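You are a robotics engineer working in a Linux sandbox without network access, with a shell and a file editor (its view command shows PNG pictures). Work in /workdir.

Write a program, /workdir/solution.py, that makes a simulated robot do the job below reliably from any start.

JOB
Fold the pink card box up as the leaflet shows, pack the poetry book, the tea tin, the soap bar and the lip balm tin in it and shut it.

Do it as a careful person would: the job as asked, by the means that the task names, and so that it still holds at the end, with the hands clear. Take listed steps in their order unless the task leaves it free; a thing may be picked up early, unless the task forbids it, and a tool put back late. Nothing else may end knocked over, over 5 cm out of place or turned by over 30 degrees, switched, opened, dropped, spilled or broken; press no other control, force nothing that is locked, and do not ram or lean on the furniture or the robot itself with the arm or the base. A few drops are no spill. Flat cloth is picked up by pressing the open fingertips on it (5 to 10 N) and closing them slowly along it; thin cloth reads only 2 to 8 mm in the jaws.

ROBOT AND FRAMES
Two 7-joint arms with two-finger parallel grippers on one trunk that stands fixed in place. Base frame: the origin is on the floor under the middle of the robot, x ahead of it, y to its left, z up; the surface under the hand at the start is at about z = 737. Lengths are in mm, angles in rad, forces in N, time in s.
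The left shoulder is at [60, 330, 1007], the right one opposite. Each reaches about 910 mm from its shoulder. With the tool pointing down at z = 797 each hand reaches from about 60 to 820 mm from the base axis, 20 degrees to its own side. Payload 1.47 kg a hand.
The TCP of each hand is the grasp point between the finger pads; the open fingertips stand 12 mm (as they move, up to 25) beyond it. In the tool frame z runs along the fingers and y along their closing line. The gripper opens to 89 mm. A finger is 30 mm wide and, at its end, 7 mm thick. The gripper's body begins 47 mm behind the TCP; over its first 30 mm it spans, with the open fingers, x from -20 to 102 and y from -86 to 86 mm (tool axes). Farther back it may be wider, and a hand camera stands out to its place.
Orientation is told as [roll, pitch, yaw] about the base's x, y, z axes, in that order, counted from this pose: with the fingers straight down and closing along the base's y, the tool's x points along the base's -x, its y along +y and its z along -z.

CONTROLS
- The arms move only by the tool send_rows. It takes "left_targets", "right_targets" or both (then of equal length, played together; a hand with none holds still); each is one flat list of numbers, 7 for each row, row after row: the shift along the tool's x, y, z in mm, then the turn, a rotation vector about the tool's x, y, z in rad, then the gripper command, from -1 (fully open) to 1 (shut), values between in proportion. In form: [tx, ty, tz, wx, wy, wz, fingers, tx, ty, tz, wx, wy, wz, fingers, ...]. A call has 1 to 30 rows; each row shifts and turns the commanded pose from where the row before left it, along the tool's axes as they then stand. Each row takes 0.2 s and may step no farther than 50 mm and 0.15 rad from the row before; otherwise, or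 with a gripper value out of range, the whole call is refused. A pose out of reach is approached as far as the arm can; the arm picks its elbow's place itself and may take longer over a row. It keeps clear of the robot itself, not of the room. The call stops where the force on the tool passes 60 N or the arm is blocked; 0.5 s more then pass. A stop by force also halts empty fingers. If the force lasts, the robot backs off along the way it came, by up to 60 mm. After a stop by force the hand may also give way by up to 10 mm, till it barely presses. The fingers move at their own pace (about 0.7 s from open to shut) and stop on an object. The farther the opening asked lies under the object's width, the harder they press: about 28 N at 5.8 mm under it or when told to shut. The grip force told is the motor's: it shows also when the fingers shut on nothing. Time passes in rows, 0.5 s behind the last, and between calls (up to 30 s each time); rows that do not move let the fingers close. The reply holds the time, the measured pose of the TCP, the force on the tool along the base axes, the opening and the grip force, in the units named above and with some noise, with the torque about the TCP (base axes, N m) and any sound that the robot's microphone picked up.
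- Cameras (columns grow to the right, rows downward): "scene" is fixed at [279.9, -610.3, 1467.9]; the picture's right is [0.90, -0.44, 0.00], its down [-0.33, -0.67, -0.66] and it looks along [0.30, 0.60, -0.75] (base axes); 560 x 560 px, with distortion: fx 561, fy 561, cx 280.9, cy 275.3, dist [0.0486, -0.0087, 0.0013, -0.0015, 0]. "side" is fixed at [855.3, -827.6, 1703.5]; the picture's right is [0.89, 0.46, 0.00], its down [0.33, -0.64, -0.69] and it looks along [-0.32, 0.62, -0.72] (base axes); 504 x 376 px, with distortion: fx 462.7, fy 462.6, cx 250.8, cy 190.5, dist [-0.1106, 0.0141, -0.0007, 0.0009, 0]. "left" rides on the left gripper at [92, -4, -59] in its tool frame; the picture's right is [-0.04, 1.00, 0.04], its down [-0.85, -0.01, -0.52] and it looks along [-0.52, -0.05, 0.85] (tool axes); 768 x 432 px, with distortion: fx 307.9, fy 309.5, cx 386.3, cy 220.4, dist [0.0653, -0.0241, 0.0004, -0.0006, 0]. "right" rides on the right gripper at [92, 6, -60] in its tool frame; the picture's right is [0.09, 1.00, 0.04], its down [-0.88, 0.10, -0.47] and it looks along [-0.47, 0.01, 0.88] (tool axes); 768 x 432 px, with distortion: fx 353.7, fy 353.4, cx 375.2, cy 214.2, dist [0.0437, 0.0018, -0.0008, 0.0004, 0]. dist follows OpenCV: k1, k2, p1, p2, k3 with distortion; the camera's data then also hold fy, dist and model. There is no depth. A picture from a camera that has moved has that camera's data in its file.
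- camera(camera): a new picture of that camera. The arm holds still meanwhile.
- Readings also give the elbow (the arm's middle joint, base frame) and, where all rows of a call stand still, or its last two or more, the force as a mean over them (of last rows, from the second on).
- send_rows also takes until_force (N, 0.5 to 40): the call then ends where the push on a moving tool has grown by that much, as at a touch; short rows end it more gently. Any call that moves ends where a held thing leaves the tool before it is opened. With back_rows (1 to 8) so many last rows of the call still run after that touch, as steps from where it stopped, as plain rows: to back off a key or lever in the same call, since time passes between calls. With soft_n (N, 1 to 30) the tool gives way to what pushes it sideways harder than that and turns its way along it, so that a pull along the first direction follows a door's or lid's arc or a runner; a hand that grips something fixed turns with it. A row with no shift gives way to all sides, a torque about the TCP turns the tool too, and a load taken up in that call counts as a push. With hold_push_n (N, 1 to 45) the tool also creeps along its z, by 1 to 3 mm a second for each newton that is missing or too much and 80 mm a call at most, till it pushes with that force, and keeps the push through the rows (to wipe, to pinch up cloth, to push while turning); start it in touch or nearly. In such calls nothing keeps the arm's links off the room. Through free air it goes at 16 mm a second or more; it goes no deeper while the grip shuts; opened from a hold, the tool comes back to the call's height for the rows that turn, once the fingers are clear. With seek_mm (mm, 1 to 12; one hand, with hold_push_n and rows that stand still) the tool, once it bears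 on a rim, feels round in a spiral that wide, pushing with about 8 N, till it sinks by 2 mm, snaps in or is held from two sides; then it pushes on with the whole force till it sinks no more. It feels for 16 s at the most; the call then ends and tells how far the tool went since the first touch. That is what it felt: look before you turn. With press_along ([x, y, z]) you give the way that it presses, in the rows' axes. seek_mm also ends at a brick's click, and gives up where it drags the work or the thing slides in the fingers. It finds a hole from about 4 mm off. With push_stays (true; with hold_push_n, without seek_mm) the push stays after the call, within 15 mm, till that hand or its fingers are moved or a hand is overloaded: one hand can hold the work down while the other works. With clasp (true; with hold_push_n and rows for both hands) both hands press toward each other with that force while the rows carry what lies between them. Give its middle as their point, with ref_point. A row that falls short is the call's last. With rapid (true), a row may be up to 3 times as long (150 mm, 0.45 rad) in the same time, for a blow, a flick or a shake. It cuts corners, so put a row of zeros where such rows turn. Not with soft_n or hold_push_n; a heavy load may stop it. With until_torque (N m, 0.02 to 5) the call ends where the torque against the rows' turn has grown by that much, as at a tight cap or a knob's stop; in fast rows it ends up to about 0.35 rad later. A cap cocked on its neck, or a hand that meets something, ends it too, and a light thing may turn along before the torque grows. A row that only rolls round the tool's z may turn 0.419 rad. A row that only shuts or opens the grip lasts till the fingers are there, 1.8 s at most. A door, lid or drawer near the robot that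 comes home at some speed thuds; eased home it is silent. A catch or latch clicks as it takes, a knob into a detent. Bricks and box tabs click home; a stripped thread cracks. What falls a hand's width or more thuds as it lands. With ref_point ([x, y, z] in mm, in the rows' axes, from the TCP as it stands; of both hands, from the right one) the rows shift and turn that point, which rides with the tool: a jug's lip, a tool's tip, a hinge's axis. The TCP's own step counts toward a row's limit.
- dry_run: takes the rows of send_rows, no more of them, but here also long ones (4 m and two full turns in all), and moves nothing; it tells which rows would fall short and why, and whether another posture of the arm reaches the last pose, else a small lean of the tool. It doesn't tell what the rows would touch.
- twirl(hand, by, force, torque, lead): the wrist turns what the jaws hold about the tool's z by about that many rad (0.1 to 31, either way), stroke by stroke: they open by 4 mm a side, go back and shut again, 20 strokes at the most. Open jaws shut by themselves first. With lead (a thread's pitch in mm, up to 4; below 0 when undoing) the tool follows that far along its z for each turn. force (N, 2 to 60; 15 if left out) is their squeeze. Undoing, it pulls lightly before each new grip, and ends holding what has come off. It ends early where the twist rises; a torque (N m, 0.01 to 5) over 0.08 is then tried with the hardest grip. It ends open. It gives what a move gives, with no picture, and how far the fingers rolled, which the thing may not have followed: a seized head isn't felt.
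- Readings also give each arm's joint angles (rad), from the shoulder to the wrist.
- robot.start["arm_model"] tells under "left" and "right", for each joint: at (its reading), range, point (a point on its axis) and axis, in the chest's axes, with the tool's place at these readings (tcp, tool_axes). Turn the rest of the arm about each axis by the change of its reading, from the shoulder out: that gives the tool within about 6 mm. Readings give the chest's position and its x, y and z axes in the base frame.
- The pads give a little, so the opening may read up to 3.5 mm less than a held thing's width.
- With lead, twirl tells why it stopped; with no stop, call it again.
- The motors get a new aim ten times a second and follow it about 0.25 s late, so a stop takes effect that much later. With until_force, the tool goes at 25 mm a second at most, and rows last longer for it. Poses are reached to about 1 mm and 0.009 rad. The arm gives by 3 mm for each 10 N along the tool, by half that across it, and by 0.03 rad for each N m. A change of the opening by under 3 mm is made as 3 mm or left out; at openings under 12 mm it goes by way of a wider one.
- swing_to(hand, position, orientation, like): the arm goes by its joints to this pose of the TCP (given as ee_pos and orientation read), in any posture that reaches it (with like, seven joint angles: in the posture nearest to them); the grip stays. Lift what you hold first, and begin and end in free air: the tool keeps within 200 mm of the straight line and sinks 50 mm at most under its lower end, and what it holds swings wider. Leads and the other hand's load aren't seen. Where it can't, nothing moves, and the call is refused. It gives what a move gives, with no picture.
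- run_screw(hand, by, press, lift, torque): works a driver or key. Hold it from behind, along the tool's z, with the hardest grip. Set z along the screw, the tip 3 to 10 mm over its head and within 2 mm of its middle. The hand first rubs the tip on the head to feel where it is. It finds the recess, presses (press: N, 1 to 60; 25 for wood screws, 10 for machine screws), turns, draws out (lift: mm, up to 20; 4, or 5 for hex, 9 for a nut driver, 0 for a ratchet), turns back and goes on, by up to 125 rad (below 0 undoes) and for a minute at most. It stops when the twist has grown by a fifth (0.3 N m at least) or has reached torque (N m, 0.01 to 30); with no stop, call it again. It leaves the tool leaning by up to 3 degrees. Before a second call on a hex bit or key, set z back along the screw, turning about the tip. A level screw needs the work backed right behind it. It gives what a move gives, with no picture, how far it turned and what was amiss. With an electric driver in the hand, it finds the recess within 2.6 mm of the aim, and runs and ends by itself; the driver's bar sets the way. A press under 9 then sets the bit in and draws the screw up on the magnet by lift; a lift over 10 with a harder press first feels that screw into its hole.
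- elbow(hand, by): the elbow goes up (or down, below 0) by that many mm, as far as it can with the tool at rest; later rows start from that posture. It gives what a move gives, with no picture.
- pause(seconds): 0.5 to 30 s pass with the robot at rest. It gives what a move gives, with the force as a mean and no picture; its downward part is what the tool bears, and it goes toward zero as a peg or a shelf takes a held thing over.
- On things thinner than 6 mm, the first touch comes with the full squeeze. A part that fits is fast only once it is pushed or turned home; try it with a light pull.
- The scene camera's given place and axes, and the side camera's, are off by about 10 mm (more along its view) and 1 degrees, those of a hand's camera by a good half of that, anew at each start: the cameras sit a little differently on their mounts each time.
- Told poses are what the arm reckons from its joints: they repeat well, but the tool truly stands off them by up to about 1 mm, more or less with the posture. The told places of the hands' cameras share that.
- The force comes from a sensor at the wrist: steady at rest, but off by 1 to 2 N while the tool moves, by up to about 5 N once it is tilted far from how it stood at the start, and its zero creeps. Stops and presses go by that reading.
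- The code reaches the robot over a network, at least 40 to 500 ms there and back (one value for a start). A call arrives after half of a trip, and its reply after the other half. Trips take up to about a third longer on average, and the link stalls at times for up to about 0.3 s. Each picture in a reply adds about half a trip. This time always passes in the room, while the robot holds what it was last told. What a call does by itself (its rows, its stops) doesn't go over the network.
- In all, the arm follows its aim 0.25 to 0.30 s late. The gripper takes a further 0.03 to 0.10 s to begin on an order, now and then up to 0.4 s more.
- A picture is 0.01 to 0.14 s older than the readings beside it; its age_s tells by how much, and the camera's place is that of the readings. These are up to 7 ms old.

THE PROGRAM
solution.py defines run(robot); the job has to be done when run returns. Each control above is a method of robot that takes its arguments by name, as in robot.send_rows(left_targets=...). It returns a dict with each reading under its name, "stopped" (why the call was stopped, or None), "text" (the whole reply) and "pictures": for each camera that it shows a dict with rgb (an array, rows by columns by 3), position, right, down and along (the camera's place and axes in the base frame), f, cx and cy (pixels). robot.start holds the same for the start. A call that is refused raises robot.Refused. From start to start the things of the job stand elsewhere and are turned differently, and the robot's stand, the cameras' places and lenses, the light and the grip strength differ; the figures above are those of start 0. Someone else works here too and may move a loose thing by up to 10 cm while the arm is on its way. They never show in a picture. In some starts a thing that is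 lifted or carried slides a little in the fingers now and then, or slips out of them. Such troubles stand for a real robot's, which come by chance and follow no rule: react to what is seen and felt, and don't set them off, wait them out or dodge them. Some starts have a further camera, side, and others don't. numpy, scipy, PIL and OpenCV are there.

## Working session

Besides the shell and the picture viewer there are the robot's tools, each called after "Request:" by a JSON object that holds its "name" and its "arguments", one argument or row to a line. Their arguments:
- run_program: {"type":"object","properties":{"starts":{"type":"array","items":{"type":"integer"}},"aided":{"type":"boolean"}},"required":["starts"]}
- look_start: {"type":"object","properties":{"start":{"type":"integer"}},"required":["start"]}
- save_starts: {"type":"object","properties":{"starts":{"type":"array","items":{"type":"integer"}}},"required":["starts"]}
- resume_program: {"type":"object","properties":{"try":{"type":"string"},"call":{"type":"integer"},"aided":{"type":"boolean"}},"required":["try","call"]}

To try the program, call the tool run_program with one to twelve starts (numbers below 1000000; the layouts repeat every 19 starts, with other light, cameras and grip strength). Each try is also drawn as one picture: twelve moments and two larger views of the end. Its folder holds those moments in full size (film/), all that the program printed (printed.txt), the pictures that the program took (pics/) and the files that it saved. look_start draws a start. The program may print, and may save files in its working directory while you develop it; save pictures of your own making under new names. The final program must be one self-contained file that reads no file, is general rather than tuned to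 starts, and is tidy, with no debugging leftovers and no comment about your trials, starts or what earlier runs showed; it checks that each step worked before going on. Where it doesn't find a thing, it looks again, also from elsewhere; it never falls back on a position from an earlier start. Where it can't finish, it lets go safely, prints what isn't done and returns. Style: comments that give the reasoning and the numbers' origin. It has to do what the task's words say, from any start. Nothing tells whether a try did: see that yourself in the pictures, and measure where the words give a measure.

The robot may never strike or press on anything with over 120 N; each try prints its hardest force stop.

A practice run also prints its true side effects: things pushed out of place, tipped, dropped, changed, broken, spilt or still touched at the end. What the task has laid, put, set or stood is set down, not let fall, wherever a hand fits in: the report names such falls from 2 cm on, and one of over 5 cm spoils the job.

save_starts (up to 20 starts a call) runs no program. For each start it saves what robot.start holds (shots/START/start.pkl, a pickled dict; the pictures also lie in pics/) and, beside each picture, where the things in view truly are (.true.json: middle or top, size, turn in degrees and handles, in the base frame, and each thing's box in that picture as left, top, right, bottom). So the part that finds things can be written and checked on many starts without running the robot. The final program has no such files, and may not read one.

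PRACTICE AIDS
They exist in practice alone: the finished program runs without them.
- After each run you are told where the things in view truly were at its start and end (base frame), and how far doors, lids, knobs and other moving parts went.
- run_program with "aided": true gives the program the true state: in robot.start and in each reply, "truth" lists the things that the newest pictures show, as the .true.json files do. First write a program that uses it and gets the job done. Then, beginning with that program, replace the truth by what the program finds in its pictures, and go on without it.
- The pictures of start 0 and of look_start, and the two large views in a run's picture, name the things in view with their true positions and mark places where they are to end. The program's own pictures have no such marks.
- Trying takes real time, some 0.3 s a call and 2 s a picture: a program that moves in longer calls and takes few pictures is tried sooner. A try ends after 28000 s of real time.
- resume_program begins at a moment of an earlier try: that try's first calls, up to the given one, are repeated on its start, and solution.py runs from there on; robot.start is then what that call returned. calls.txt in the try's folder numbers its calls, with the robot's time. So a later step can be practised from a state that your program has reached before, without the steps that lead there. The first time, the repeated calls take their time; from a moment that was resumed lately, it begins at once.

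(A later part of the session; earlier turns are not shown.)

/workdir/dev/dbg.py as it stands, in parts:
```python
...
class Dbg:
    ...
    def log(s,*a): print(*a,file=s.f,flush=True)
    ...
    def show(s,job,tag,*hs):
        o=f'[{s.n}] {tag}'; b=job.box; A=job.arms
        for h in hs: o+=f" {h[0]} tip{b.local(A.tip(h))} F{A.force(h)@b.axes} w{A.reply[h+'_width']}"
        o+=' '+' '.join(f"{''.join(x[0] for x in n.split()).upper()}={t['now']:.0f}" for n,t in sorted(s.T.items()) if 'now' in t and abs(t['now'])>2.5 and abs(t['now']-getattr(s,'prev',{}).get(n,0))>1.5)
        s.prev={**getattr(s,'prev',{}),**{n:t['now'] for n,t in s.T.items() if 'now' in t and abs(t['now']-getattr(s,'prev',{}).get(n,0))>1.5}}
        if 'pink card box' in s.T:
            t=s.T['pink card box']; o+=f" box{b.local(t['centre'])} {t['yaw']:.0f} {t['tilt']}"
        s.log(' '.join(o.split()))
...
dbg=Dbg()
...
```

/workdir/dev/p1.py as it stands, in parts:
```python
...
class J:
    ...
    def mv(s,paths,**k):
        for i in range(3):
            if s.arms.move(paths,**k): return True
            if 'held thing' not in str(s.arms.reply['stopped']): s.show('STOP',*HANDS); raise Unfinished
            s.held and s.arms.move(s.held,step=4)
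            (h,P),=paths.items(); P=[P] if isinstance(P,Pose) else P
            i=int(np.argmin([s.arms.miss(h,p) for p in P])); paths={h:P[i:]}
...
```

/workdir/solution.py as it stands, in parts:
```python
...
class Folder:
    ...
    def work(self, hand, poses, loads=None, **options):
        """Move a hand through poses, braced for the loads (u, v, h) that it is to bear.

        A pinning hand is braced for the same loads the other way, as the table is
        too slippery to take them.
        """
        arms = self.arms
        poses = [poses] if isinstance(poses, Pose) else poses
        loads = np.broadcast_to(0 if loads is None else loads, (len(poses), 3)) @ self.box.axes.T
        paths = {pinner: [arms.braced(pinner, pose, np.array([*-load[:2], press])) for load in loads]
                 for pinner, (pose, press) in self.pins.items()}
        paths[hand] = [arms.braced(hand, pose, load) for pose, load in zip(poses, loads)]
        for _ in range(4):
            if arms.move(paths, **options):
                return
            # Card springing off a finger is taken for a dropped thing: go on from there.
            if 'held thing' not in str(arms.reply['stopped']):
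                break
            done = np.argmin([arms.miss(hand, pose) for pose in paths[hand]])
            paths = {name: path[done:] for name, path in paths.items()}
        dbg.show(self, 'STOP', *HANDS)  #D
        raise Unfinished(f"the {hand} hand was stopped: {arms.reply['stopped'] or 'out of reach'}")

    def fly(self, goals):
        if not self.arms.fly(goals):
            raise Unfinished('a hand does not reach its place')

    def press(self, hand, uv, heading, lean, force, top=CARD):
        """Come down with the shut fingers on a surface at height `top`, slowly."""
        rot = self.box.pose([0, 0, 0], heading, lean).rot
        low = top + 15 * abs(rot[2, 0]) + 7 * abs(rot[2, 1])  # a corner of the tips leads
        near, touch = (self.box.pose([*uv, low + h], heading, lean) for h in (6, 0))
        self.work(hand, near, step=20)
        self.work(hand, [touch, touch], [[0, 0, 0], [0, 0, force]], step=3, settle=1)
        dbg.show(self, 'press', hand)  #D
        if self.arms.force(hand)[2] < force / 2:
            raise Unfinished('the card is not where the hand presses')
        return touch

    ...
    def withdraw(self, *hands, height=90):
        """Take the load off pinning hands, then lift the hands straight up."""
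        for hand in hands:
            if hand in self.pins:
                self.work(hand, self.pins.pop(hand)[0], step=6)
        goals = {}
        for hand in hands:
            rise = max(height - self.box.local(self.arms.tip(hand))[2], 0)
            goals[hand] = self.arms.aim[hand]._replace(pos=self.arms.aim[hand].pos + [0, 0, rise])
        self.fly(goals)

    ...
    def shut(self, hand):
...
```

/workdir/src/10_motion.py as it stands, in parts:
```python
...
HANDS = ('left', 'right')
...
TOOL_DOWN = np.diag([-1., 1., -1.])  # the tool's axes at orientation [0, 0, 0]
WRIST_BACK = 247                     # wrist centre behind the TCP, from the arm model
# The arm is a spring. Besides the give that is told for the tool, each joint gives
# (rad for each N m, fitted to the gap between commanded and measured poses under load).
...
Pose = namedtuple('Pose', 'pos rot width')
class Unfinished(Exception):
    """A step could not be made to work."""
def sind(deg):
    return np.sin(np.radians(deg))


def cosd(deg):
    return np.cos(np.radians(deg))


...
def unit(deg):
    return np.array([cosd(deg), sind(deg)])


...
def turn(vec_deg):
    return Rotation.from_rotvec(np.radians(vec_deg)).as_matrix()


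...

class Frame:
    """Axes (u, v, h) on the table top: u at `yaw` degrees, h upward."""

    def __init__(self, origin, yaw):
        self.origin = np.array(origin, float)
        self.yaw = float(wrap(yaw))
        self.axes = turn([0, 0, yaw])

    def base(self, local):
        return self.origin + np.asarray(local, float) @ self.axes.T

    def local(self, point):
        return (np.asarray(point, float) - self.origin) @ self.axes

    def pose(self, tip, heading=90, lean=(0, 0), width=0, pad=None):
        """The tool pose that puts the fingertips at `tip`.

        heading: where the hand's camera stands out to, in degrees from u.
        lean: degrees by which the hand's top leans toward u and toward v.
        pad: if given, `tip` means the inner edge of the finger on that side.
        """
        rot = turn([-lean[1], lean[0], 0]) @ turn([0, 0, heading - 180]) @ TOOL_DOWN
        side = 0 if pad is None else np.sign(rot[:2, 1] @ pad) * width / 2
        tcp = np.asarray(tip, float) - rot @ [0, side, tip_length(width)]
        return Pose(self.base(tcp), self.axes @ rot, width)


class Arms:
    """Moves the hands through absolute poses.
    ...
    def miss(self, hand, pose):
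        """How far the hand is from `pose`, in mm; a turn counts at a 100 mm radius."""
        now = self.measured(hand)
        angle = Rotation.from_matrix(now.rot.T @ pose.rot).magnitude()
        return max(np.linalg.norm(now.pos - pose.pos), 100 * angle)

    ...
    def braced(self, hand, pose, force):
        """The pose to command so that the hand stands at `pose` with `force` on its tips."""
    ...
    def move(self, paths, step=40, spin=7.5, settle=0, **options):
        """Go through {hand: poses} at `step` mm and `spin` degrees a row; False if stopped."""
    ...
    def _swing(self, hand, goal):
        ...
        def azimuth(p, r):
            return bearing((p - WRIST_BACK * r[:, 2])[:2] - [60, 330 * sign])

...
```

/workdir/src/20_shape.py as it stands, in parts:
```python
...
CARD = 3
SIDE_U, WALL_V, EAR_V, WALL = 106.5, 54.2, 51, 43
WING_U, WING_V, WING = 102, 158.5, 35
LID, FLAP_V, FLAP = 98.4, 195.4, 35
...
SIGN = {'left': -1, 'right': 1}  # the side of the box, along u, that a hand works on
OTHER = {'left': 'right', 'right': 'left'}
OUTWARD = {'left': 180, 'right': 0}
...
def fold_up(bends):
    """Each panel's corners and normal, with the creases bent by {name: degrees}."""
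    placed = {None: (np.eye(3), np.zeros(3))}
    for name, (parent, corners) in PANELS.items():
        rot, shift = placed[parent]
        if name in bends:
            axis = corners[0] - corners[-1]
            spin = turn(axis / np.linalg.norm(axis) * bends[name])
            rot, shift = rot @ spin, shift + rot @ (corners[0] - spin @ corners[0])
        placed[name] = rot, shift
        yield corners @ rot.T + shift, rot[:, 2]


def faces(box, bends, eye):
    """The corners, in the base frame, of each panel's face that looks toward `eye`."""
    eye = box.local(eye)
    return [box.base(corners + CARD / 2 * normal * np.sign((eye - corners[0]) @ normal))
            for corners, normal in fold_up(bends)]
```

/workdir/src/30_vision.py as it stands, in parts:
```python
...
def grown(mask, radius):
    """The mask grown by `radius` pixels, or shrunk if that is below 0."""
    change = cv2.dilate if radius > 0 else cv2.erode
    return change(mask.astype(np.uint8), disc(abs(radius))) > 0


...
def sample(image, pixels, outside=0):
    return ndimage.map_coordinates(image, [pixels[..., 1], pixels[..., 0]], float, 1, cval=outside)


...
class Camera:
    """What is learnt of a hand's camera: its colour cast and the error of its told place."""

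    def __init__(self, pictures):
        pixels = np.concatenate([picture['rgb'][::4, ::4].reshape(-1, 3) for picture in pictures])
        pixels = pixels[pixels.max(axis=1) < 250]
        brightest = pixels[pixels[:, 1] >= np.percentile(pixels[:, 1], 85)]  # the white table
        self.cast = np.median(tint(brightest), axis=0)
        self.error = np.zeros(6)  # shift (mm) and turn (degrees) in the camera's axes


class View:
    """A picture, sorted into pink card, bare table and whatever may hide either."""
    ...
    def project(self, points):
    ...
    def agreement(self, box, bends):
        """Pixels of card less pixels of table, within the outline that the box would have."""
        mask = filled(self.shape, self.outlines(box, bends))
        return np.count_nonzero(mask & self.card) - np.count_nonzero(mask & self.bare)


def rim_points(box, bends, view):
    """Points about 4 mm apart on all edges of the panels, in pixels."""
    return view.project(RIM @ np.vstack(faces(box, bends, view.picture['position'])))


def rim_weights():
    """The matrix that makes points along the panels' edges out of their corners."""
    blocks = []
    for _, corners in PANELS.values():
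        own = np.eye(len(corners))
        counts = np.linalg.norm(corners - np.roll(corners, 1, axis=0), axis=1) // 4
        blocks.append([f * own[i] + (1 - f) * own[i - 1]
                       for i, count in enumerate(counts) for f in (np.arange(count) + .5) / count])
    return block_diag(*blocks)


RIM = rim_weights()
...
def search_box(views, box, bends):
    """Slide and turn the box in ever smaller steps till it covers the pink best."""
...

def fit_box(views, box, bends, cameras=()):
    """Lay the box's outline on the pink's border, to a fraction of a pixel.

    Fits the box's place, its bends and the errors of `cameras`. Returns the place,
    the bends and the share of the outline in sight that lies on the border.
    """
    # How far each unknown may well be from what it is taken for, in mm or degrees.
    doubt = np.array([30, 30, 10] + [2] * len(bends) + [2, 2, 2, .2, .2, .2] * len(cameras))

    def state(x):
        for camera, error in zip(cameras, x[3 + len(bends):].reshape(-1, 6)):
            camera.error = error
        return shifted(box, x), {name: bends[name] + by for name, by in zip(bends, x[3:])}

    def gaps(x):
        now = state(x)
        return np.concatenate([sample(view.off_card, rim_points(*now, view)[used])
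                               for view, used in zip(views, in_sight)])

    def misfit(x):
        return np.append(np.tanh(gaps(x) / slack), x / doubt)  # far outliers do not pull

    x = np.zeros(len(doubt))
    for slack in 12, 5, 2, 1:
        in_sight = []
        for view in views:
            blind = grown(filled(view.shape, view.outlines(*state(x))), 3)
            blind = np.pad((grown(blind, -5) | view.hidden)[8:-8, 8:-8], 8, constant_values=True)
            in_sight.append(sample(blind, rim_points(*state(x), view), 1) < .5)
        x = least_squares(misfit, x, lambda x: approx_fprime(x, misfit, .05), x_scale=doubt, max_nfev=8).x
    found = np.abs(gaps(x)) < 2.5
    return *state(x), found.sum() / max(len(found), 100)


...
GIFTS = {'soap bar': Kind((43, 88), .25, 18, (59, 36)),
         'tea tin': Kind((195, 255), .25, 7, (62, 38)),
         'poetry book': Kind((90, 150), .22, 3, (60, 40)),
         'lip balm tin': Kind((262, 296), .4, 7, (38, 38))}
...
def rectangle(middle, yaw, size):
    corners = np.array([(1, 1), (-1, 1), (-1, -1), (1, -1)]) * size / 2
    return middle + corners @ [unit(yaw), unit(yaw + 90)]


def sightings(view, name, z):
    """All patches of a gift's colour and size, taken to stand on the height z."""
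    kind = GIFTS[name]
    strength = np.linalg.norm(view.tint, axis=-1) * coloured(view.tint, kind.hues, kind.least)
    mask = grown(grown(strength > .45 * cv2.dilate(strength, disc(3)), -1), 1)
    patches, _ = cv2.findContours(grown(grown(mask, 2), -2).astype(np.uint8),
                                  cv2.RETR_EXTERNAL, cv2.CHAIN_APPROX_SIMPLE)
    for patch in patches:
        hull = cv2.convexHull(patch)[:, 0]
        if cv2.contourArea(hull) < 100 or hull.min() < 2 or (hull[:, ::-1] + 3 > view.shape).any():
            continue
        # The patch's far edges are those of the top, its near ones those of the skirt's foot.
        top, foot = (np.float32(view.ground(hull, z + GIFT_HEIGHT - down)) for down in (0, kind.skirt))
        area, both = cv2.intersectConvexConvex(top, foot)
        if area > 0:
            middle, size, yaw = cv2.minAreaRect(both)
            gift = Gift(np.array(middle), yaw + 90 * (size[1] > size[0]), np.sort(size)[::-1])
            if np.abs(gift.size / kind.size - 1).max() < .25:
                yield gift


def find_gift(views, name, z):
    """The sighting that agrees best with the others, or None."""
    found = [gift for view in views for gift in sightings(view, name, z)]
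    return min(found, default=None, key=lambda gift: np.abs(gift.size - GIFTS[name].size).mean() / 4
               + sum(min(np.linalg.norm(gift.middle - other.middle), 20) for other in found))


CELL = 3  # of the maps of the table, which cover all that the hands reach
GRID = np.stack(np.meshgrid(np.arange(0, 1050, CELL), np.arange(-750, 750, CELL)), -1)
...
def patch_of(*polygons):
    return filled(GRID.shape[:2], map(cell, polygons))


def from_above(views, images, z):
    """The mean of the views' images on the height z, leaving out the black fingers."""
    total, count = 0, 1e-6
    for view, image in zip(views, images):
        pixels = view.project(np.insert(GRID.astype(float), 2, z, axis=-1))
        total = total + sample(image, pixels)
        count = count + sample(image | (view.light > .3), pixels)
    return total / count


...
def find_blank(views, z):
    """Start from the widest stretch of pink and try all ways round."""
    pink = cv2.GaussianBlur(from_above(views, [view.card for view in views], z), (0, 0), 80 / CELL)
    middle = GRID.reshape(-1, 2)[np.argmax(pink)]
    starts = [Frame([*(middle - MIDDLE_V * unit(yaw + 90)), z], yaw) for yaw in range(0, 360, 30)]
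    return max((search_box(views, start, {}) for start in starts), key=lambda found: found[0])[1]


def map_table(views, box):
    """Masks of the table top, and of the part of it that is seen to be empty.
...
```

View /tmp/v.png

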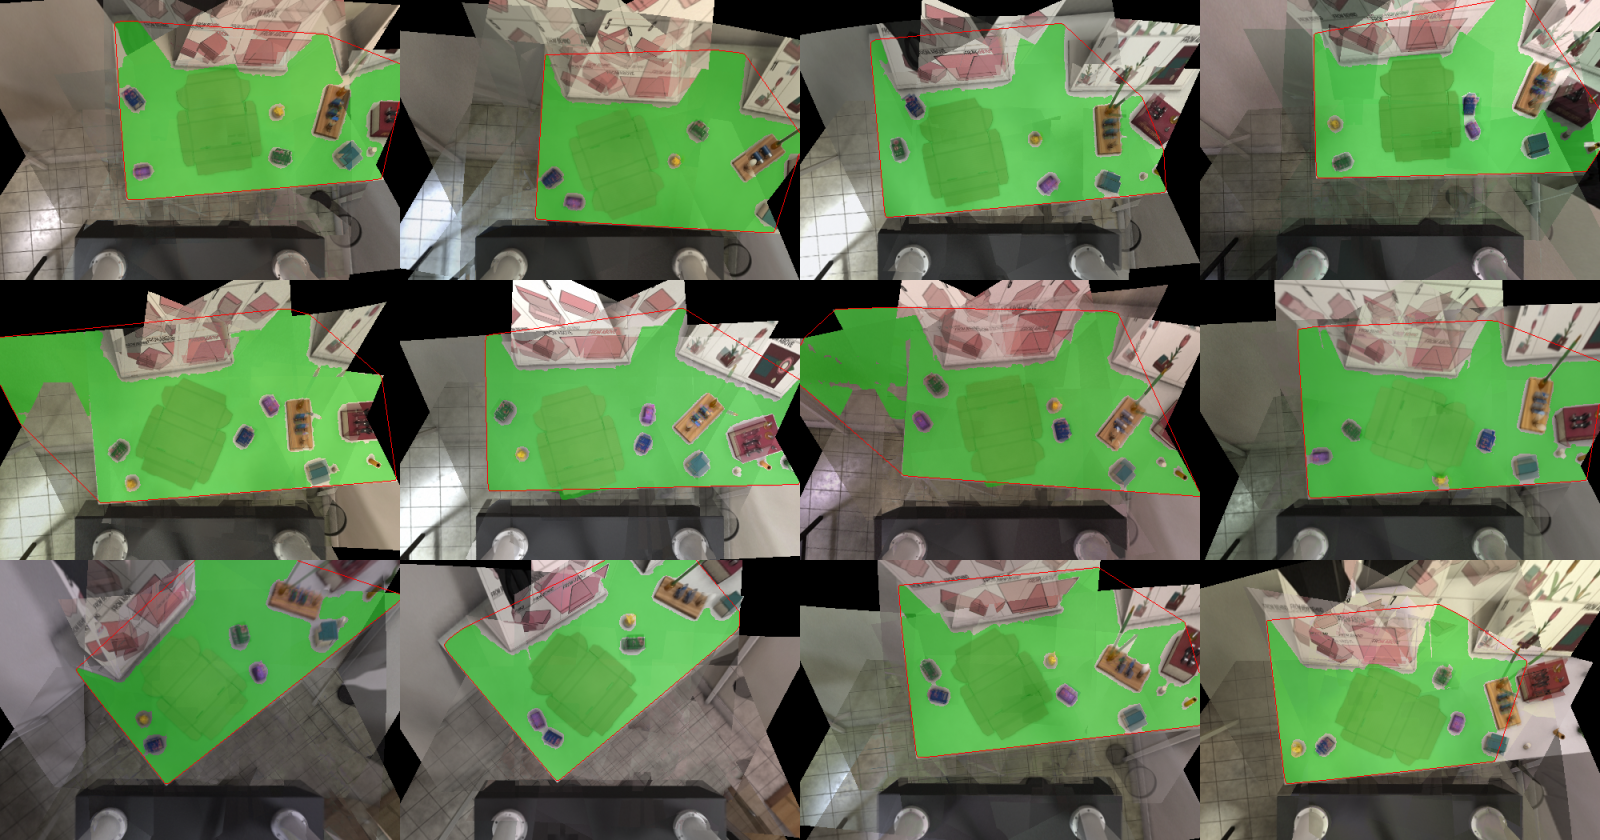

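```bash
cd /workdir && python - <<'E'
s=open('src/30_vision.py').read()
s=s.replace('''    """The mean of the views' images on the height z, leaving out the black fingers."""
    total, count = 0, 1e-6
''','''    """The share of the views that have a cell in their mask; one alone gives a half at most."""
    total, count = 0, 1
''').replace("count + sample(image | (view.light > .3), pixels)","count + sample(mask | (view.light > .3), pixels)  # black fingers have no vote")
s=s.replace("def from_above(views, images, z)","def from_above(views, masks, z)").replace("for view, image in zip(views, images)","for view, mask in zip(views, masks)").replace("total + sample(image, pixels)","total + sample(mask, pixels)")
s=s.replace("np.sort(size)[::-1])","np.sort(size)[::-1] + 2)")
a=s.index("def rim_points"); b=s.index("def rim_weights")
s=s[:a].rstrip()+'''

    def rim(self, box, bends):
        """The pixels of points along all edges of the panels, and the mm that a pixel is there."""
        eye = self.picture['position']
        points = RIM @ np.vstack(faces(box, bends, eye))
        return self.project(points), np.linalg.norm(points - eye, axis=1) / self.lens[0, 0]


'''+s[b:]
s=s.replace('''        now = state(x)
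        return np.concatenate([sample(view.off_card, rim_points(*now, view)[used])
                               for view, used in zip(views, in_sight)])
''','''        rims = [view.rim(*state(x)) for view in views]
        return np.concatenate([sample(view.off_card, pixels[used]) * scale[used]
                               for view, (pixels, scale), used in zip(views, rims, in_sight)])
''').replace("rim_points(*state(x), view)","view.rim(*state(x))[0]").replace("for slack in 12, 5, 2, 1:","for slack in 12, 5, 2.5, 1.5:").replace("np.abs(gaps(x)) < 2.5","np.abs(gaps(x)) < 3")
s=s.replace('''def fit_box(''','''def search_bends(views, box, bends, creases):
    """Try each of these creases at all angles; where the views can't tell, it stays as it is."""
    for name in creases:
        def score(by):
            trial = {**bends, name: bends[name] + by}
            return sum(view.agreement(box, trial) for view in views) - 5 * abs(by)

        changes = [by for by in range(-120, 121, 6) if -30 <= bends[name] + by <= 125]
        bends = {**bends, name: bends[name] + max(changes, key=score)}
    return bends


def fit_box(''')
open('src/30_vision.py','w').write(s)

s=open('src/10_motion.py').read()
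s=s.replace("WRIST_BACK = 247                     # wrist centre behind the TCP, from the arm model\n",
'''SHOULDER = {'left': np.array([60, 330, 1007]), 'right': np.array([60, -330, 1007])}
# From the arm model: the wrist's centre lies 247 mm behind the TCP and 76 mm off the
# tool's axis, and 636 mm from the shoulder with the arm stretched.
WRIST_BACK, WRIST_ASIDE, STRETCHED = 247, 76, 636
''').replace("(p - WRIST_BACK * r[:, 2])[:2] - [60, 330 * sign])","p - WRIST_BACK * r[:, 2] - SHOULDER[hand])")
s=s.replace('''class Frame:''','''def raised(pose, by):
    return pose._replace(pos=pose.pos + [0, 0, by])


def spare_reach(hand, pose):
    x, y, z = (SHOULDER[hand] - pose.pos) @ pose.rot
    return STRETCHED - np.hypot(np.hypot(x, y) - WRIST_ASIDE, z + WRIST_BACK)


class Frame:''')
open('src/10_motion.py','w').write(s)
E
cat > src/35_bench.py <<'E'

# ----------------------------------------------------------------------------
# The work place
# ----------------------------------------------------------------------------

TABLE_GUESS = 740  # the table's height to within 15 mm, till it is felt
ROOM = Frame([0, 0, 0], -90)  # lies as the box is to lie: u to the right, v ahead
# Lookouts as (ahead, aside, the left camera's heading), mirrored for the right hand.
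# The first three see the table from three sides, which shows up the cameras' errors.
LOOKOUTS = (270, 160, 270), (560, 160, 90), (480, 230, 180), (520, 420, 130), (330, 420, 60)
LOOKOUT_Z = 1050  # the fingertips pass 50 mm over the leaflet


class Bench:
    """What is known of the table, the box and the gifts, and the moves that all steps share."""

    def __init__(self, robot):
        self.robot, self.arms = robot, Arms(robot)
        self.cameras = {}
        self.box, self.bends, self.gifts = None, {}, {}
        self.table = self.top = self.clutter = None
        self.pins = {}  # hand: (pose, force) while it holds the box down

    def picture(self, hand):
        return self.robot.camera(camera=hand)['pictures'][hand]

    def look(self, *hands):
        return [View(self.picture(hand), self.cameras[hand]) for hand in hands]

    def to_lookout(self, ahead, aside, heading):
        self.fly({'left': ROOM.pose([-aside, ahead, LOOKOUT_Z], heading),
                  'right': ROOM.pose([aside, ahead, LOOKOUT_Z], 180 - heading)})

    def survey(self):
        """Find the flat blank, calibrate the cameras on its outline, and map what is round it."""
        pictures = {hand: [] for hand in HANDS}
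        for count, lookout in enumerate(LOOKOUTS, 1):
            self.to_lookout(*lookout)
            for hand in HANDS:
                pictures[hand].append(self.picture(hand))
            if count >= 3:
                self.cameras = {hand: Camera(pictures[hand]) for hand in HANDS}
                views = [View(p, self.cameras[hand]) for hand in HANDS for p in pictures[hand]]
                box, _, share = fit_box(views, find_blank(views, TABLE_GUESS), {}, self.cameras.values())
                dbg.log('survey', round(share, 2))  #D
                if share > .8:
                    break
        else:
            raise Unfinished('the flat box is nowhere to be seen')
        z = self.feel_height(box.origin) - CARD
        self.table = Frame([0, 0, z], 0)
        self.box, _, _ = fit_box(views, Frame([*box.origin[:2], z], box.yaw), {}, self.cameras.values())
        self.top, empty = map_table(views, self.box)
        for name in GIFTS:
            self.gifts[name] = find_gift(views, name, z) or self.seek(name)
        # Before the table's near edge there is free air, from the robot's stand on.
        air = (np.cumsum(self.top, axis=1) == 0) & (GRID[..., 0] > 175)
        self.clutter = grown(grown(~(empty | air | grown(self.gift_map(), 25 / CELL)), -2), 2)
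        dbg.seen(self, views, 1)  #D

    def feel_height(self, point):
        hand = 'left' if point[1] > 0 else 'right'
        near, deep = (ROOM.pose(ROOM.local(point + [0, 0, h]), OUTWARD[hand]) for h in (40, -30))
        self.fly({hand: near})
        if self.arms.move({hand: deep}, step=2, until_force=4):
            raise Unfinished('the table is not felt')
        height = self.arms.tip(hand)[2]
        self.fly({hand: raised(near, 100)})
        return height

    def seek(self, name):
        """Look for a gift all over the table."""
        self.withdraw(160)
        for lookout in LOOKOUTS[2:] + LOOKOUTS[:2]:
            self.to_lookout(*lookout)
            gift = find_gift(self.look(*HANDS), name, self.table.origin[2])
            if gift:
                return gift
        raise Unfinished(f'the {name} is nowhere to be seen')

    def gift_map(self, but=None):
        return patch_of(*(rectangle(*gift) for name, gift in self.gifts.items() if name != but))

    def locate(self, creases=()):
        """Find the box anew, and how far the creases that were worked on are bent."""
        for lookout in None, *LOOKOUTS[2::-1]:
            if lookout:
                self.withdraw(160)
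                self.to_lookout(*lookout)
            views = self.look(*(hand for hand in HANDS if hand not in self.pins))
            box = self.box
            for _ in range(2):
                box, bends, share = fit_box(views, box, search_bends(views, box, self.bends, creases))
                if share > .7:
                    self.box, self.bends = box, bends
                    dbg.seen(self, views, share)  #D
                    return
                dbg.seen(self, views, share, box, bends)  #D
                _, box = search_box(views, self.box, self.bends)
        raise Unfinished('the box does not look as it should')

    def fly(self, goals):
        if not self.arms.fly(goals):
            raise Unfinished('a hand does not reach its place')

    def work(self, hand, poses, loads=0, **options):
        """Move a hand through poses, braced for the loads (u, v, h) that it is to bear.

        A pinning hand is braced for the same loads the other way, as the table is
        too slippery to take them.
        """
        arms = self.arms
        poses = [poses] if isinstance(poses, Pose) else poses
        loads = np.broadcast_to(loads, (len(poses), 3)) @ self.box.axes.T
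        paths = {pinner: [arms.braced(pinner, pose, np.array([*-load[:2], press])) for load in loads]
                 for pinner, (pose, press) in self.pins.items()}
        paths[hand] = [arms.braced(hand, pose, load) for pose, load in zip(poses, loads)]
        for _ in range(4):
            if arms.move(paths, **options):
                return
            # Card springing off a finger is taken for a dropped thing: go on from there.
            if 'held thing' not in str(arms.reply['stopped']):
                break
            done = np.argmin([arms.miss(hand, pose) for pose in paths[hand]])
            paths = {name: path[done:] for name, path in paths.items()}
        dbg.show(self, 'STOP', *HANDS)  #D
        raise Unfinished(f"the {hand} hand was stopped: {arms.reply['stopped'] or 'out of reach'}")

    def press(self, hand, uv, heading, lean, force, top=CARD):
        """Come down slowly with the shut fingers on the box, at the height `top`, and stay."""
        rot = self.box.pose([0, 0, 0], heading, lean).rot
        low = top + 15 * abs(rot[2, 0]) + 7 * abs(rot[2, 1])  # a corner of the tips leads
        near, touch = (self.box.pose([*uv, low + h], heading, lean) for h in (6, 0))
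        self.work(hand, near, step=20)
        self.work(hand, [touch, touch], [[0, 0, 0], [0, 0, force]], step=3, settle=1)
        self.pins[hand] = touch, force
        dbg.show(self, 'press', hand)  #D
        if self.arms.force(hand)[2] < force / 2:
            raise Unfinished('the card is not where the hand presses')

    def pin(self, hand, uv, heading, lean, lookout):
        """Hold the blank down with one hand, and see from the other where it then lies."""
        for _ in range(3):
            if hand in self.pins and np.linalg.norm(self.box.local(self.arms.tip(hand))[:2] - uv) < 6:
                return
            self.withdraw()
            self.fly({hand: self.box.pose([*uv, 130], heading, lean), OTHER[hand]: lookout()})
            self.press(hand, uv, heading, lean, 30)
            self.locate()
        raise Unfinished('the box does not stay where it is')

    def withdraw(self, height=130, hands=HANDS):
        """Take the load off pinning hands, then lift the hands straight up."""
        for hand in hands:
            if hand in self.pins:
                self.work(hand, self.pins.pop(hand)[0], step=6)
        rises = {hand: height - self.table.local(self.arms.tip(hand))[2] for hand in hands}
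        if max(rises.values()) > 5:
            self.fly({hand: raised(self.arms.aim[hand], max(rise, 0)) for hand, rise in rises.items()})

E
cat > src/40_fold.py <<'E'

# ----------------------------------------------------------------------------
# Folding: one hand pins the blank to the table, the other one bends a panel
# ----------------------------------------------------------------------------

PAD_OPENING = 32  # a finger is stiffest against a push on its pad when nearly shut


def pad_poses(bench, crease, out, heading):
    """Poses for a finger's pad that faces a crease from the direction `out`."""
    def pose(reach, h, lean=8):
        tip = [*(crease + reach * unit(out)), h]
        return bench.box.pose(tip, heading, lean * unit(out), PAD_OPENING, unit(out))
    return pose


def prise(bench, hand, pad, out, length, stiff):
    """Bend up a panel that lies flat, so that a finger gets under it afterwards.

    No finger fits under flat card. So the pad's lower edge pushes on the card's
    edge, toward the crease, and takes it up by friction. `stiff` is the force
    that bends the panel; with a friction of about 0.8, 7 N more is ample.
    Bent by 50 degrees, the panel stays up by about 20.
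    """
    arms = bench.arms
    way, up = np.array([*unit(out), 0]), np.array([0, 0, 1])
    arc = np.linspace(5, 50, 6)
    radial = np.outer(cosd(arc), way) + np.outer(sind(arc), up)
    rising = np.outer(-sind(arc), way) + np.outer(cosd(arc), up)
    for push, down in (stiff + 7, 5), (stiff + 10, 7), (stiff + 13, 9):
        bench.fly({hand: pad(length + 7, 12)})
        unloaded = arms.force(hand)
        bench.work(hand, [pad(length + 7, 0), pad(length, 0), pad(length, 0)],
                   [down * up, down * up + 2 * way, down * up + push * way], step=3)
        dbg.show(bench, 'in', hand)  #D
        bench.work(hand, [pad(length * cosd(a), 1 + length * sind(a)) for a in arc],
                   push * radial - stiff * np.minimum(arc / 16, 1)[:, None] * rising, step=4, settle=1)
        dbg.show(bench, 'lifted', hand)  #D
        held = (arms.force(hand) - unloaded) @ bench.box.axes @ radial[-1] > push / 3
        bench.work(hand, pad(length + 4, length * sind(arc[-1])), step=8)
        if held:
            return
    raise Unfinished('a panel does not come up from the table')


def fold_panel(bench, hand, pad, out, length, stiff, angle):
    """Push a raised panel over to `angle` and keep it there till the crease has set."""
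    def at(a):
        # The pad bears on the panel's edge with 9 mm to spare, later on its face.
        lean = np.interp(a, [15, 50, 90, 140], [8, 14, 14, 0])
        edge = length * unit(a) + CARD / 2 * np.array([sind(a), 1 - cosd(a)])
        reach, h = edge - 9 * unit(max(a, 90 - lean))
        return pad(reach, max(h, 3), lean)

    arc = np.linspace(15, angle, 12)
    loads = [stiff * np.array([*(sind(a) * unit(out)), max(-cosd(a), 0)]) for a in arc]
    bench.fly({hand: pad(length + 4, .7 * length)})
    bench.work(hand, pad(length + 4, 3), step=5)
    bench.work(hand, [at(a) for a in arc], loads, step=6)
    bench.arms.wait(6)
    dbg.show(bench, 'over', hand)  #D
    bench.work(hand, [at(a) for a in np.linspace(angle, angle / 2, 4)] + [pad(.8 * length, 70)], step=12)
    bench.withdraw(hands=[hand])


def fold_side(bench, hand):
    """Card springs back by 40 % of its bend, so a side goes far over to stay upright."""
    k, out = SIGN[hand], OUTWARD[hand]
    pad = pad_poses(bench, (k * SIDE_U, 0), out, 90)
    bench.pin(OTHER[hand], (-55 * k, 0), 90, (-12 * k, 0), lambda: pad(WALL + 7, 160))
    if bench.bends.get(hand + ' side', 0) < 15:
        prise(bench, hand, pad, out, WALL, 2.7)
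    fold_panel(bench, hand, pad, out, WALL, 2.7, 158)


def fold_ears(bench, hand):
    """Sweep both ears of a side inward with the shut fingers, and as far over.

    The fingers push low down, where they do not lever the side outward again.
    """
    k = SIGN[hand]

    def at(end, a, h=7):
        # The fingers, 30 by 26 mm, just touch the ear 10 mm from its tip.
        clear = 15 * abs(cosd(a)) + 13 * abs(sind(a)) + CARD / 2
        u, v = (46 if end < 0 else 40.5) * unit(90 + a) + clear * unit(a)
        return bench.box.pose([k * (SIDE_U + u), end * (EAR_V + v), h], OUTWARD[hand], (-3 * k, 0))

    bench.pin(OTHER[hand], (-42 * k, 12), 90, (-18 * k, 15), lambda: at(-1, -58, 160))
    for end, name in (-1, ' front ear'), (1, ' back ear'):
        if bench.bends.get(hand + name, 0) < 70:
            # Folding the side over has bent its ears outward by up to 45 degrees.
            bench.fly({hand: at(end, -58, 70)})
            bench.work(hand, at(end, -58, 14), step=20)
            bench.work(hand, [at(end, a) for a in np.linspace(-55, 158, 15)], step=8)
            bench.arms.wait(3)
            dbg.show(bench, 'ear', hand)  #D
            bench.work(hand, [at(end, a) for a in (135, 110, 90, 72)] + [at(end, 72, 70)], step=14)
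    bench.fly({hand: bench.box.pose([120 * k, 0, 160], OUTWARD[hand])})


def fold_front_wall(bench, hand):
    """Raise the front wall, with the inner wall still standing on top of it."""
    k = SIGN[hand]
    pad = pad_poses(bench, (18 * k, -WALL_V), 270, OUTWARD[hand])
    bench.pin(OTHER[hand], (-42 * k, 12), 90, (-18 * k, 15), lambda: pad(100, 160))
    bench.fly({hand: pad(100, 80)})
    # Friction first kinks the strip at its double crease, 47 mm from the edge;
    # the push is nearly in line with the pin, so the blank does not turn.
    if bench.bends.get('front wall', 0) < 10 and bench.bends.get('wall top', 0) < 10:
        prise(bench, hand, pad_poses(bench, (-20 * k, -99), 270, OUTWARD[hand]), 270, 47, 4.5)
    bench.work(hand, [pad(100, 25), pad(100, 10)], step=12)
    bench.work(hand, pad(100, 3), step=4)
    bench.work(hand, [pad(*p) for p in ((84, 3), (80, 13), (76, 25), (69, 38), (58, 52))], step=5)
    bench.work(hand, [pad(*p, 10) for p in ((38, 65), (15, 74), (-8, 76), (-19, 75))], step=8)
    bench.arms.wait(2)
    dbg.show(bench, 'step4', hand)  #D
    bench.work(hand, [pad(10, 74, 10), pad(40, 66, 15), pad(60, 66, 15), pad(60, 100, 15)], step=15)
    bench.fly({hand: bench.box.pose([120 * k, -40, 160], OUTWARD[hand])})


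def roll_inner_wall(bench, hand):
    """Roll the inner wall over the ears and keep it down by pinning the floor before it."""
    k = SIGN[hand]

    def at(wall, bend, press=5, beyond=0):
        """The fingers on the inner wall, `bend` degrees on from a front wall at `wall`."""
        slope = wall + bend - 90
        lean = np.interp(slope, [-40, 0, 110, 170], [-30, -15, -15, 5])
        along, normal = unit(90 - slope), unit(180 - slope)
        corners = np.array([(7, 0), (-7, 0), (-13, 7), (13, 7)]) @ turn([0, 0, lean])[:2, :2]
        point = (np.array([-WALL_V, CARD / 2]) + WALL * unit(180 - wall)
                 + 7 * unit(180 - wall - min(.7 * bend, 90))
                 + (np.interp(slope, [0, 45, 90, 180], [24, 31, 33, 36]) + beyond) * along
                 + (CARD / 2 + max(-corners @ normal)) * normal)
        give = press * normal * ([1.3, .5] if press > 0 else 1)
        return bench.box.pose([22 * k, *(point - give)], OUTWARD[hand], (0, lean))

    bench.pin(OTHER[hand], (-42 * k, 12), 90, (-18 * k, 15),
              lambda: bench.box.pose([120 * k, -40, 160], OUTWARD[hand]))
    bench.fly({hand: raised(at(50, 22, -20, 45), 25)})
    bench.work(hand, [at(50, 22, -20, 45), at(50, 22, -20)])
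    bench.work(hand, [at(*p) for p in ((50, 22, 0), (62, 26, 1), (76, 32, 2), (84, 40, 3), (85, 50))], step=6)
    bench.work(hand, [at(*p) for p in ((85, 65), (85, 80), (85, 95), (86, 110), (87, 125),
                                       (88, 140), (89, 155), (90, 166))], step=3)
    dbg.show(bench, 'rolled', hand)  #D
    bench.press(hand, (22 * k, -23), OUTWARD[hand], (8 * k, 0), 20)
    latch_inner_wall(bench, OTHER[hand])
    stand_back(bench)


def latch_inner_wall(bench, hand):
    """Pinch the double wall flat, which runs the tabs into their slots, and press them home."""
    k = SIGN[hand]

    def at(width, h, outside=-57):
        return bench.box.pose([60 * k, outside + max(width, 10) / 2, h], OUTWARD[hand], (14 * k, 0), width)

    bench.withdraw(90, [hand])
    bench.fly({hand: at(50, 75, -66)})
    bench.work(hand, at(50, 15, -66), step=12)
    bench.work(hand, [at(50, 9, -66)] + [at(width, 9) for width in (36, 28, 22, 16, 10, 0)],
               step=3, settle=3)
    dbg.show(bench, 'pinch', hand)  #D
    thickness = bench.arms.measured(hand).width
    bench.work(hand, at(26, 9, -64), settle=3)
    bench.work(hand, at(26, 62, -64), step=14)
    if thickness > 4 * CARD + 1:  # wall, ear and inner wall, with some air
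        raise Unfinished('the inner wall does not lie against the front wall')
    bench.work(hand, at(0, 62, -56), settle=3)
    bench.press(hand, (60 * k, -50), OUTWARD[hand], (14 * k, 0), 28, WALL + CARD)


def stand_back(bench):
    """Both hands off the box and beside it, where their cameras see all of it."""
    bench.withdraw(160)
    bench.fly({hand: bench.box.pose([170 * SIGN[hand], 40, 200], OUTWARD[hand]) for hand in HANDS})


def side_grip(bench, hand, tilt, width, off=0):
    """The pose for gripping a side wall with the tray tipped up about its back crease."""
    front, up = np.array([38, 22.5]) + off * unit(48)
    v, h = front * unit(180 - tilt) + up * unit(90 - tilt)
    return bench.box.pose([SIGN[hand] * SIDE_U, WALL_V + v, CARD / 2 + h], 90,
                          (0, min(tilt, 88) - 42), width)


def grip_side(bench, hand, tilt):
    bench.fly({hand: side_grip(bench, hand, tilt, 34, 80)})
    bench.work(hand, side_grip(bench, hand, tilt, 34), step=14)
    bench.work(hand, side_grip(bench, hand, tilt, 0), settle=3)
    dbg.show(bench, 'grip', hand)  #D
    if not 1 < bench.arms.measured(hand).width < 2 * CARD:
        raise Unfinished('the side wall is not between the fingers')


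def release_side(bench, hand, tilt):
    bench.work(hand, side_grip(bench, hand, tilt, 30), settle=3)
    bench.work(hand, side_grip(bench, hand, tilt, 30, 85), step=20)


def fold_back_wall(bench, hand):
    """Fold the back crease by tipping the tray up while the lid stays on the table.

    The crease springs back to about 45 degrees, where the box rests on its lid.
    That leaves the lid's wings and flap flat, to be folded like the sides.
    """
    k = SIGN[hand]
    bench.pin(OTHER[hand], (-50 * k, WING_V), 90, (-12 * k, 9),
              lambda: bench.box.pose([150 * k, 40, 160]))
    grip_side(bench, hand, 0)
    arc = [*range(10, 90, 10), 87, 92]
    bench.work(hand, [side_grip(bench, hand, a, 0) for a in arc],
               [[0, *7 * unit(210 - a)] for a in arc], step=5, spin=3, settle=1)
    dbg.show(bench, 'up', hand)  #D
    bench.arms.wait(6)
    bench.work(hand, [side_grip(bench, hand, a, 0) for a in (80, 65, 50)], step=5, spin=4)
    release_side(bench, hand, 50)
    bench.fly({hand: bench.box.pose([160 * k, 60, 160], 90 - 45 * k)})


def fold_wing(bench, hand):
    k, out = SIGN[hand], OUTWARD[hand]
    pad = pad_poses(bench, (k * WING_U, WING_V), out, 90)
    bench.pin(OTHER[hand], (-42 * k, 145), 90 + 25 * k, (-18 * k, 0), lambda: pad(WING + 7, 160))
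    if bench.bends.get(hand + ' wing', 0) < 15:
        prise(bench, hand, pad, out, WING, 3)
    fold_panel(bench, hand, pad, out, WING, 3.5, 162)


def fold_flap(bench, hand):
    """The flap is bent only square: its springing against the front wall keeps the lid shut."""
    k = SIGN[hand]
    middle, aside = (pad_poses(bench, (u * k, FLAP_V), 90, OUTWARD[hand]) for u in (10, 55))
    bench.pin(OTHER[hand], (-42 * k, 145), 90 + 25 * k, (-18 * k, 0), lambda: aside(0, 160))
    bench.fly({hand: middle(FLAP + 7, 70)})
    if bench.bends.get('flap', 0) < 15:
        prise(bench, hand, middle, 90, FLAP, 5.5)
    fold_panel(bench, hand, aside, 90, FLAP, 4.5, 90)


def tip_tray_down(bench, hand):
    """Tip the box from its lid back onto its floor."""
    k, tilt = SIGN[hand], bench.bends['tray']
    bench.withdraw()
    bench.fly({OTHER[hand]: bench.box.pose([-220 * k, 40, 200], OUTWARD[OTHER[hand]])})
    grip_side(bench, hand, tilt)
    bench.work(hand, [side_grip(bench, hand, a, 0) for a in np.linspace(tilt, 0, 4)],
               step=5, spin=4, settle=1)
    release_side(bench, hand, 0)
    stand_back(bench)


def shut_lid(bench, hand):
    """One hand brings the lid over, while the other holds the tray and then tucks the flap in."""
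    k, front, box = SIGN[hand], OTHER[hand], bench.box
    hinge = np.array([WALL_V, WALL + CARD / 2])

    def behind(wall, below, off=0):
        """The fingers' front edge on the lid's top corner, `below` their tips."""
        v, h = (FLAP_V - WALL_V) * unit(wall) + [WALL_V + 17 + off, CARD / 2] - below * unit(80)
        return box.pose([30 * k, v, h], 90, (0, 10))

    def on_lid(slope, reach, lean):
        """The tips' front edge on the lid, `reach` from its hinge, with the back wall upright."""
        v, h = hinge + reach * unit(180 - slope) + CARD / 2 * unit(90 - slope) + 15 * unit(-lean)
        return box.pose([30 * k, v, h], 90, (0, lean))

    def in_front(v, h, lean=8):
        return box.pose([-20 * k, v, h], 270, (0, -lean))

    def on_flap(slope, bend, off=0):
        """The tips' rear edge on the flap, 22 mm from its crease."""
        way = 180 - slope + bend
        return in_front(*(hinge + LID * unit(180 - slope) + 22 * unit(way)
                          + (CARD / 2 + off) * unit(way - 90) - 15 * unit(8)))

    wall = bench.bends['back wall']
    bench.withdraw(200)
    bench.fly({hand: box.pose([100 * k, -30, 200]), front: box.pose([-150 * k, -60, 150], 270)})
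    bench.fly({hand: behind(wall, -60, 15), front: in_front(-66, 90, 21)})
    bench.press(front, (-20 * k, -66), 270, (0, -21), 28, WALL + CARD - 9.3)
    bench.work(hand, behind(wall, 35, 15), step=20)
    bench.work(hand, [behind(*p) for p in ((wall, 35), (60, 30), (80, 26), (98, 24))], step=10)
    dbg.show(bench, 'up', *HANDS)  #D
    way = (75, 72, 12), (66, 52, 16), (57, 34, 20), (48, 22, 25), (36, 22, 25)
    bench.work(hand, [on_lid(*p) for p in way],
               [[0, *130 / reach * unit(115 - slope)] for slope, reach, _ in way], step=5, settle=1)
    # Pressed flat on the lid over its hinge, the fingertips both pin the box and set the lid's slope.
    bench.work(hand, on_lid(33, 22, 33), [0, 1, 20], step=4, settle=1)
    dbg.show(bench, 'pinned', hand)  #D
    touch, _ = bench.pins.pop(front)
    bench.pins[hand] = on_lid(33, 22, 33), 20
    bench.work(front, [touch, in_front(-72, 50, 21)], step=6)
    bench.work(front, in_front(-105, 70, 15), step=20)
    bench.pins[hand] = on_lid(25, 22, 25), 20
    bench.work(front, [in_front(-105, 105), on_flap(25, 45, 18)], step=15, settle=1)
    for slope, bend in (25, 50), (25, 70), (25, 90), (24, 109), (21, 109), (18, 107), (15, 105):
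        bench.pins[hand] = on_lid(slope, 22, slope), 20
        load = np.interp(bend, [45, 95], [0, 6]) * unit(90 - slope + bend)
        bench.work(front, on_flap(slope, bend), [0, *load], step=4, settle=1)
        if slope in (24, 15): dbg.show(bench, f'{slope}', *HANDS)  #D
    bench.pins[hand] = on_lid(10, 22, 10), 25
    bench.work(front, on_flap(15, 105, 15), step=6)
    dbg.show(bench, 'off', *HANDS)  #D
    bench.work(front, [in_front(-72, 85), box.pose([-75 * k, -36, 85], 270, (-15 * k, -8))], step=20)
    bench.press(front, (-75 * k, -36), 270, (-15 * k, -8), 12, WALL + CARD)
    bench.arms.wait(10)
    stand_back(bench)

E
python - <<'E'
s=open('/workdir/src/20_shape.py').read()
s=s.replace('''    """Each panel's corners and normal, with the creases bent by {name: degrees}."""
    placed = {None: (np.eye(3), np.zeros(3))}
''','''    """Each panel's corners and normal, with the creases bent by {name: degrees}.

    Under 'tray', the back crease is bent with the lid, not the floor, on the table.
    """
    tray, crease = bends.get('tray', 0), np.array([0, WALL_V, CARD / 2])
    bends = {**bends, 'back wall': bends.get('back wall', 0) + tray}
    tipped = turn([-tray, 0, 0])
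    placed = {None: (tipped, crease - tipped @ crease)}
''')
open('/workdir/src/20_shape.py','w').write(s)
E
cat > /tmp/reach.py <<'E'
exec(open('/workdir/dev/off.py').read())
class FA:
    def wait(s,t): pass
    def force(s,h): s.k=-getattr(s,'k',1); return np.array([0,0,50.*s.k])
    def measured(s,h): return Pose(0,0,3)
class FB:
    def __init__(s): s.box=Frame([0,0,0],0); s.bends={'tray':46,'back wall':44}; s.P=[]; s.arms=FA(); s.pins={}
    def fly(s,g): s.P+=[(s.n,h,p) for h,p in g.items()]
    def work(s,h,ps,*a,**k): s.P+=[(s.n,h,p) for p in ([ps] if isinstance(ps,Pose) else ps)]+[(s.n+' pin',h,p[0]) for h,p in s.pins.items()]
    def press(s,h,uv,hd,l,f,top=3): p=s.box.pose([*uv,top],hd,l); s.work(h,p); s.pins[h]=p,f
    def pin(s,h,uv,hd,l,lo): s.fly({h:s.box.pose([*uv,130],hd,l),OTHER[h]:lo()})
    def withdraw(s,*a,**k): s.pins={}
b=FB()
for f,hs in ((fold_side,HANDS),(fold_ears,HANDS),(fold_front_wall,['right']),(roll_inner_wall,['right']),(fold_back_wall,HANDS),(fold_wing,HANDS),(fold_flap,['right']),(tip_tray_down,['right']),(shut_lid,['right'])):
    for h in hs: b.n=f.__name__+'_'+h[0]; f(b,h)
for x,y,a in ((395,0,-90),(430,0,-90),(430,-40,-93),(430,-130,-101),(430,-130,-111),(400,-130,-101)):
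    F=Frame([x,y,745],a); D={}
    for n,h,p in b.P: D[n,h[0]]=min(D.get((n,h[0]),999),spare_reach(h,Pose(F.base(p.pos),F.axes@p.rot,0)))
    print(x,y,a,[(k[0][5:],k[1],round(v)) for k,v in sorted(D.items(),key=lambda i:i[1])[:6]])
E
python /tmp/reach.py
```

```text
395 0 -90 [('flap_r', 'r', 30), ('lid_r', 'r', 32), ('back_wall_l', 'l', 44), ('back_wall_r', 'r', 44), ('lid_r pin', 'r', 90), ('back_wall_l', 'r', 114)]
430 0 -90 [('flap_r', 'r', -1), ('lid_r', 'r', 2), ('back_wall_l', 'l', 11), ('back_wall_r', 'r', 11), ('lid_r pin', 'r', 59), ('back_wall_l', 'r', 82)]
430 -40 -93 [('back_wall_l', 'l', -14), ('flap_r', 'r', 22), ('lid_r', 'r', 24), ('back_wall_r', 'r', 32), ('back_wall_r', 'l', 58), ('lid_r pin', 'r', 82)]
430 -130 -101 [('back_wall_l', 'l', -82), ('back_wall_r', 'l', -9), ('wing_l', 'l', 24), ('wing_r', 'l', 51), ('flap_r', 'l', 51), ('lid_r', 'r', 66)]
430 -130 -111 [('back_wall_l', 'l', -116), ('back_wall_r', 'l', -38), ('wing_l', 'l', 3), ('wing_r', 'l', 23), ('flap_r', 'l', 23), ('ears_l', 'l', 69)]
400 -130 -101 [('back_wall_l', 'l', -57), ('back_wall_r', 'l', 15), ('wing_l', 'l', 47), ('wing_r', 'l', 76), ('flap_r', 'l', 76), ('lid_r', 'r', 94)]
```

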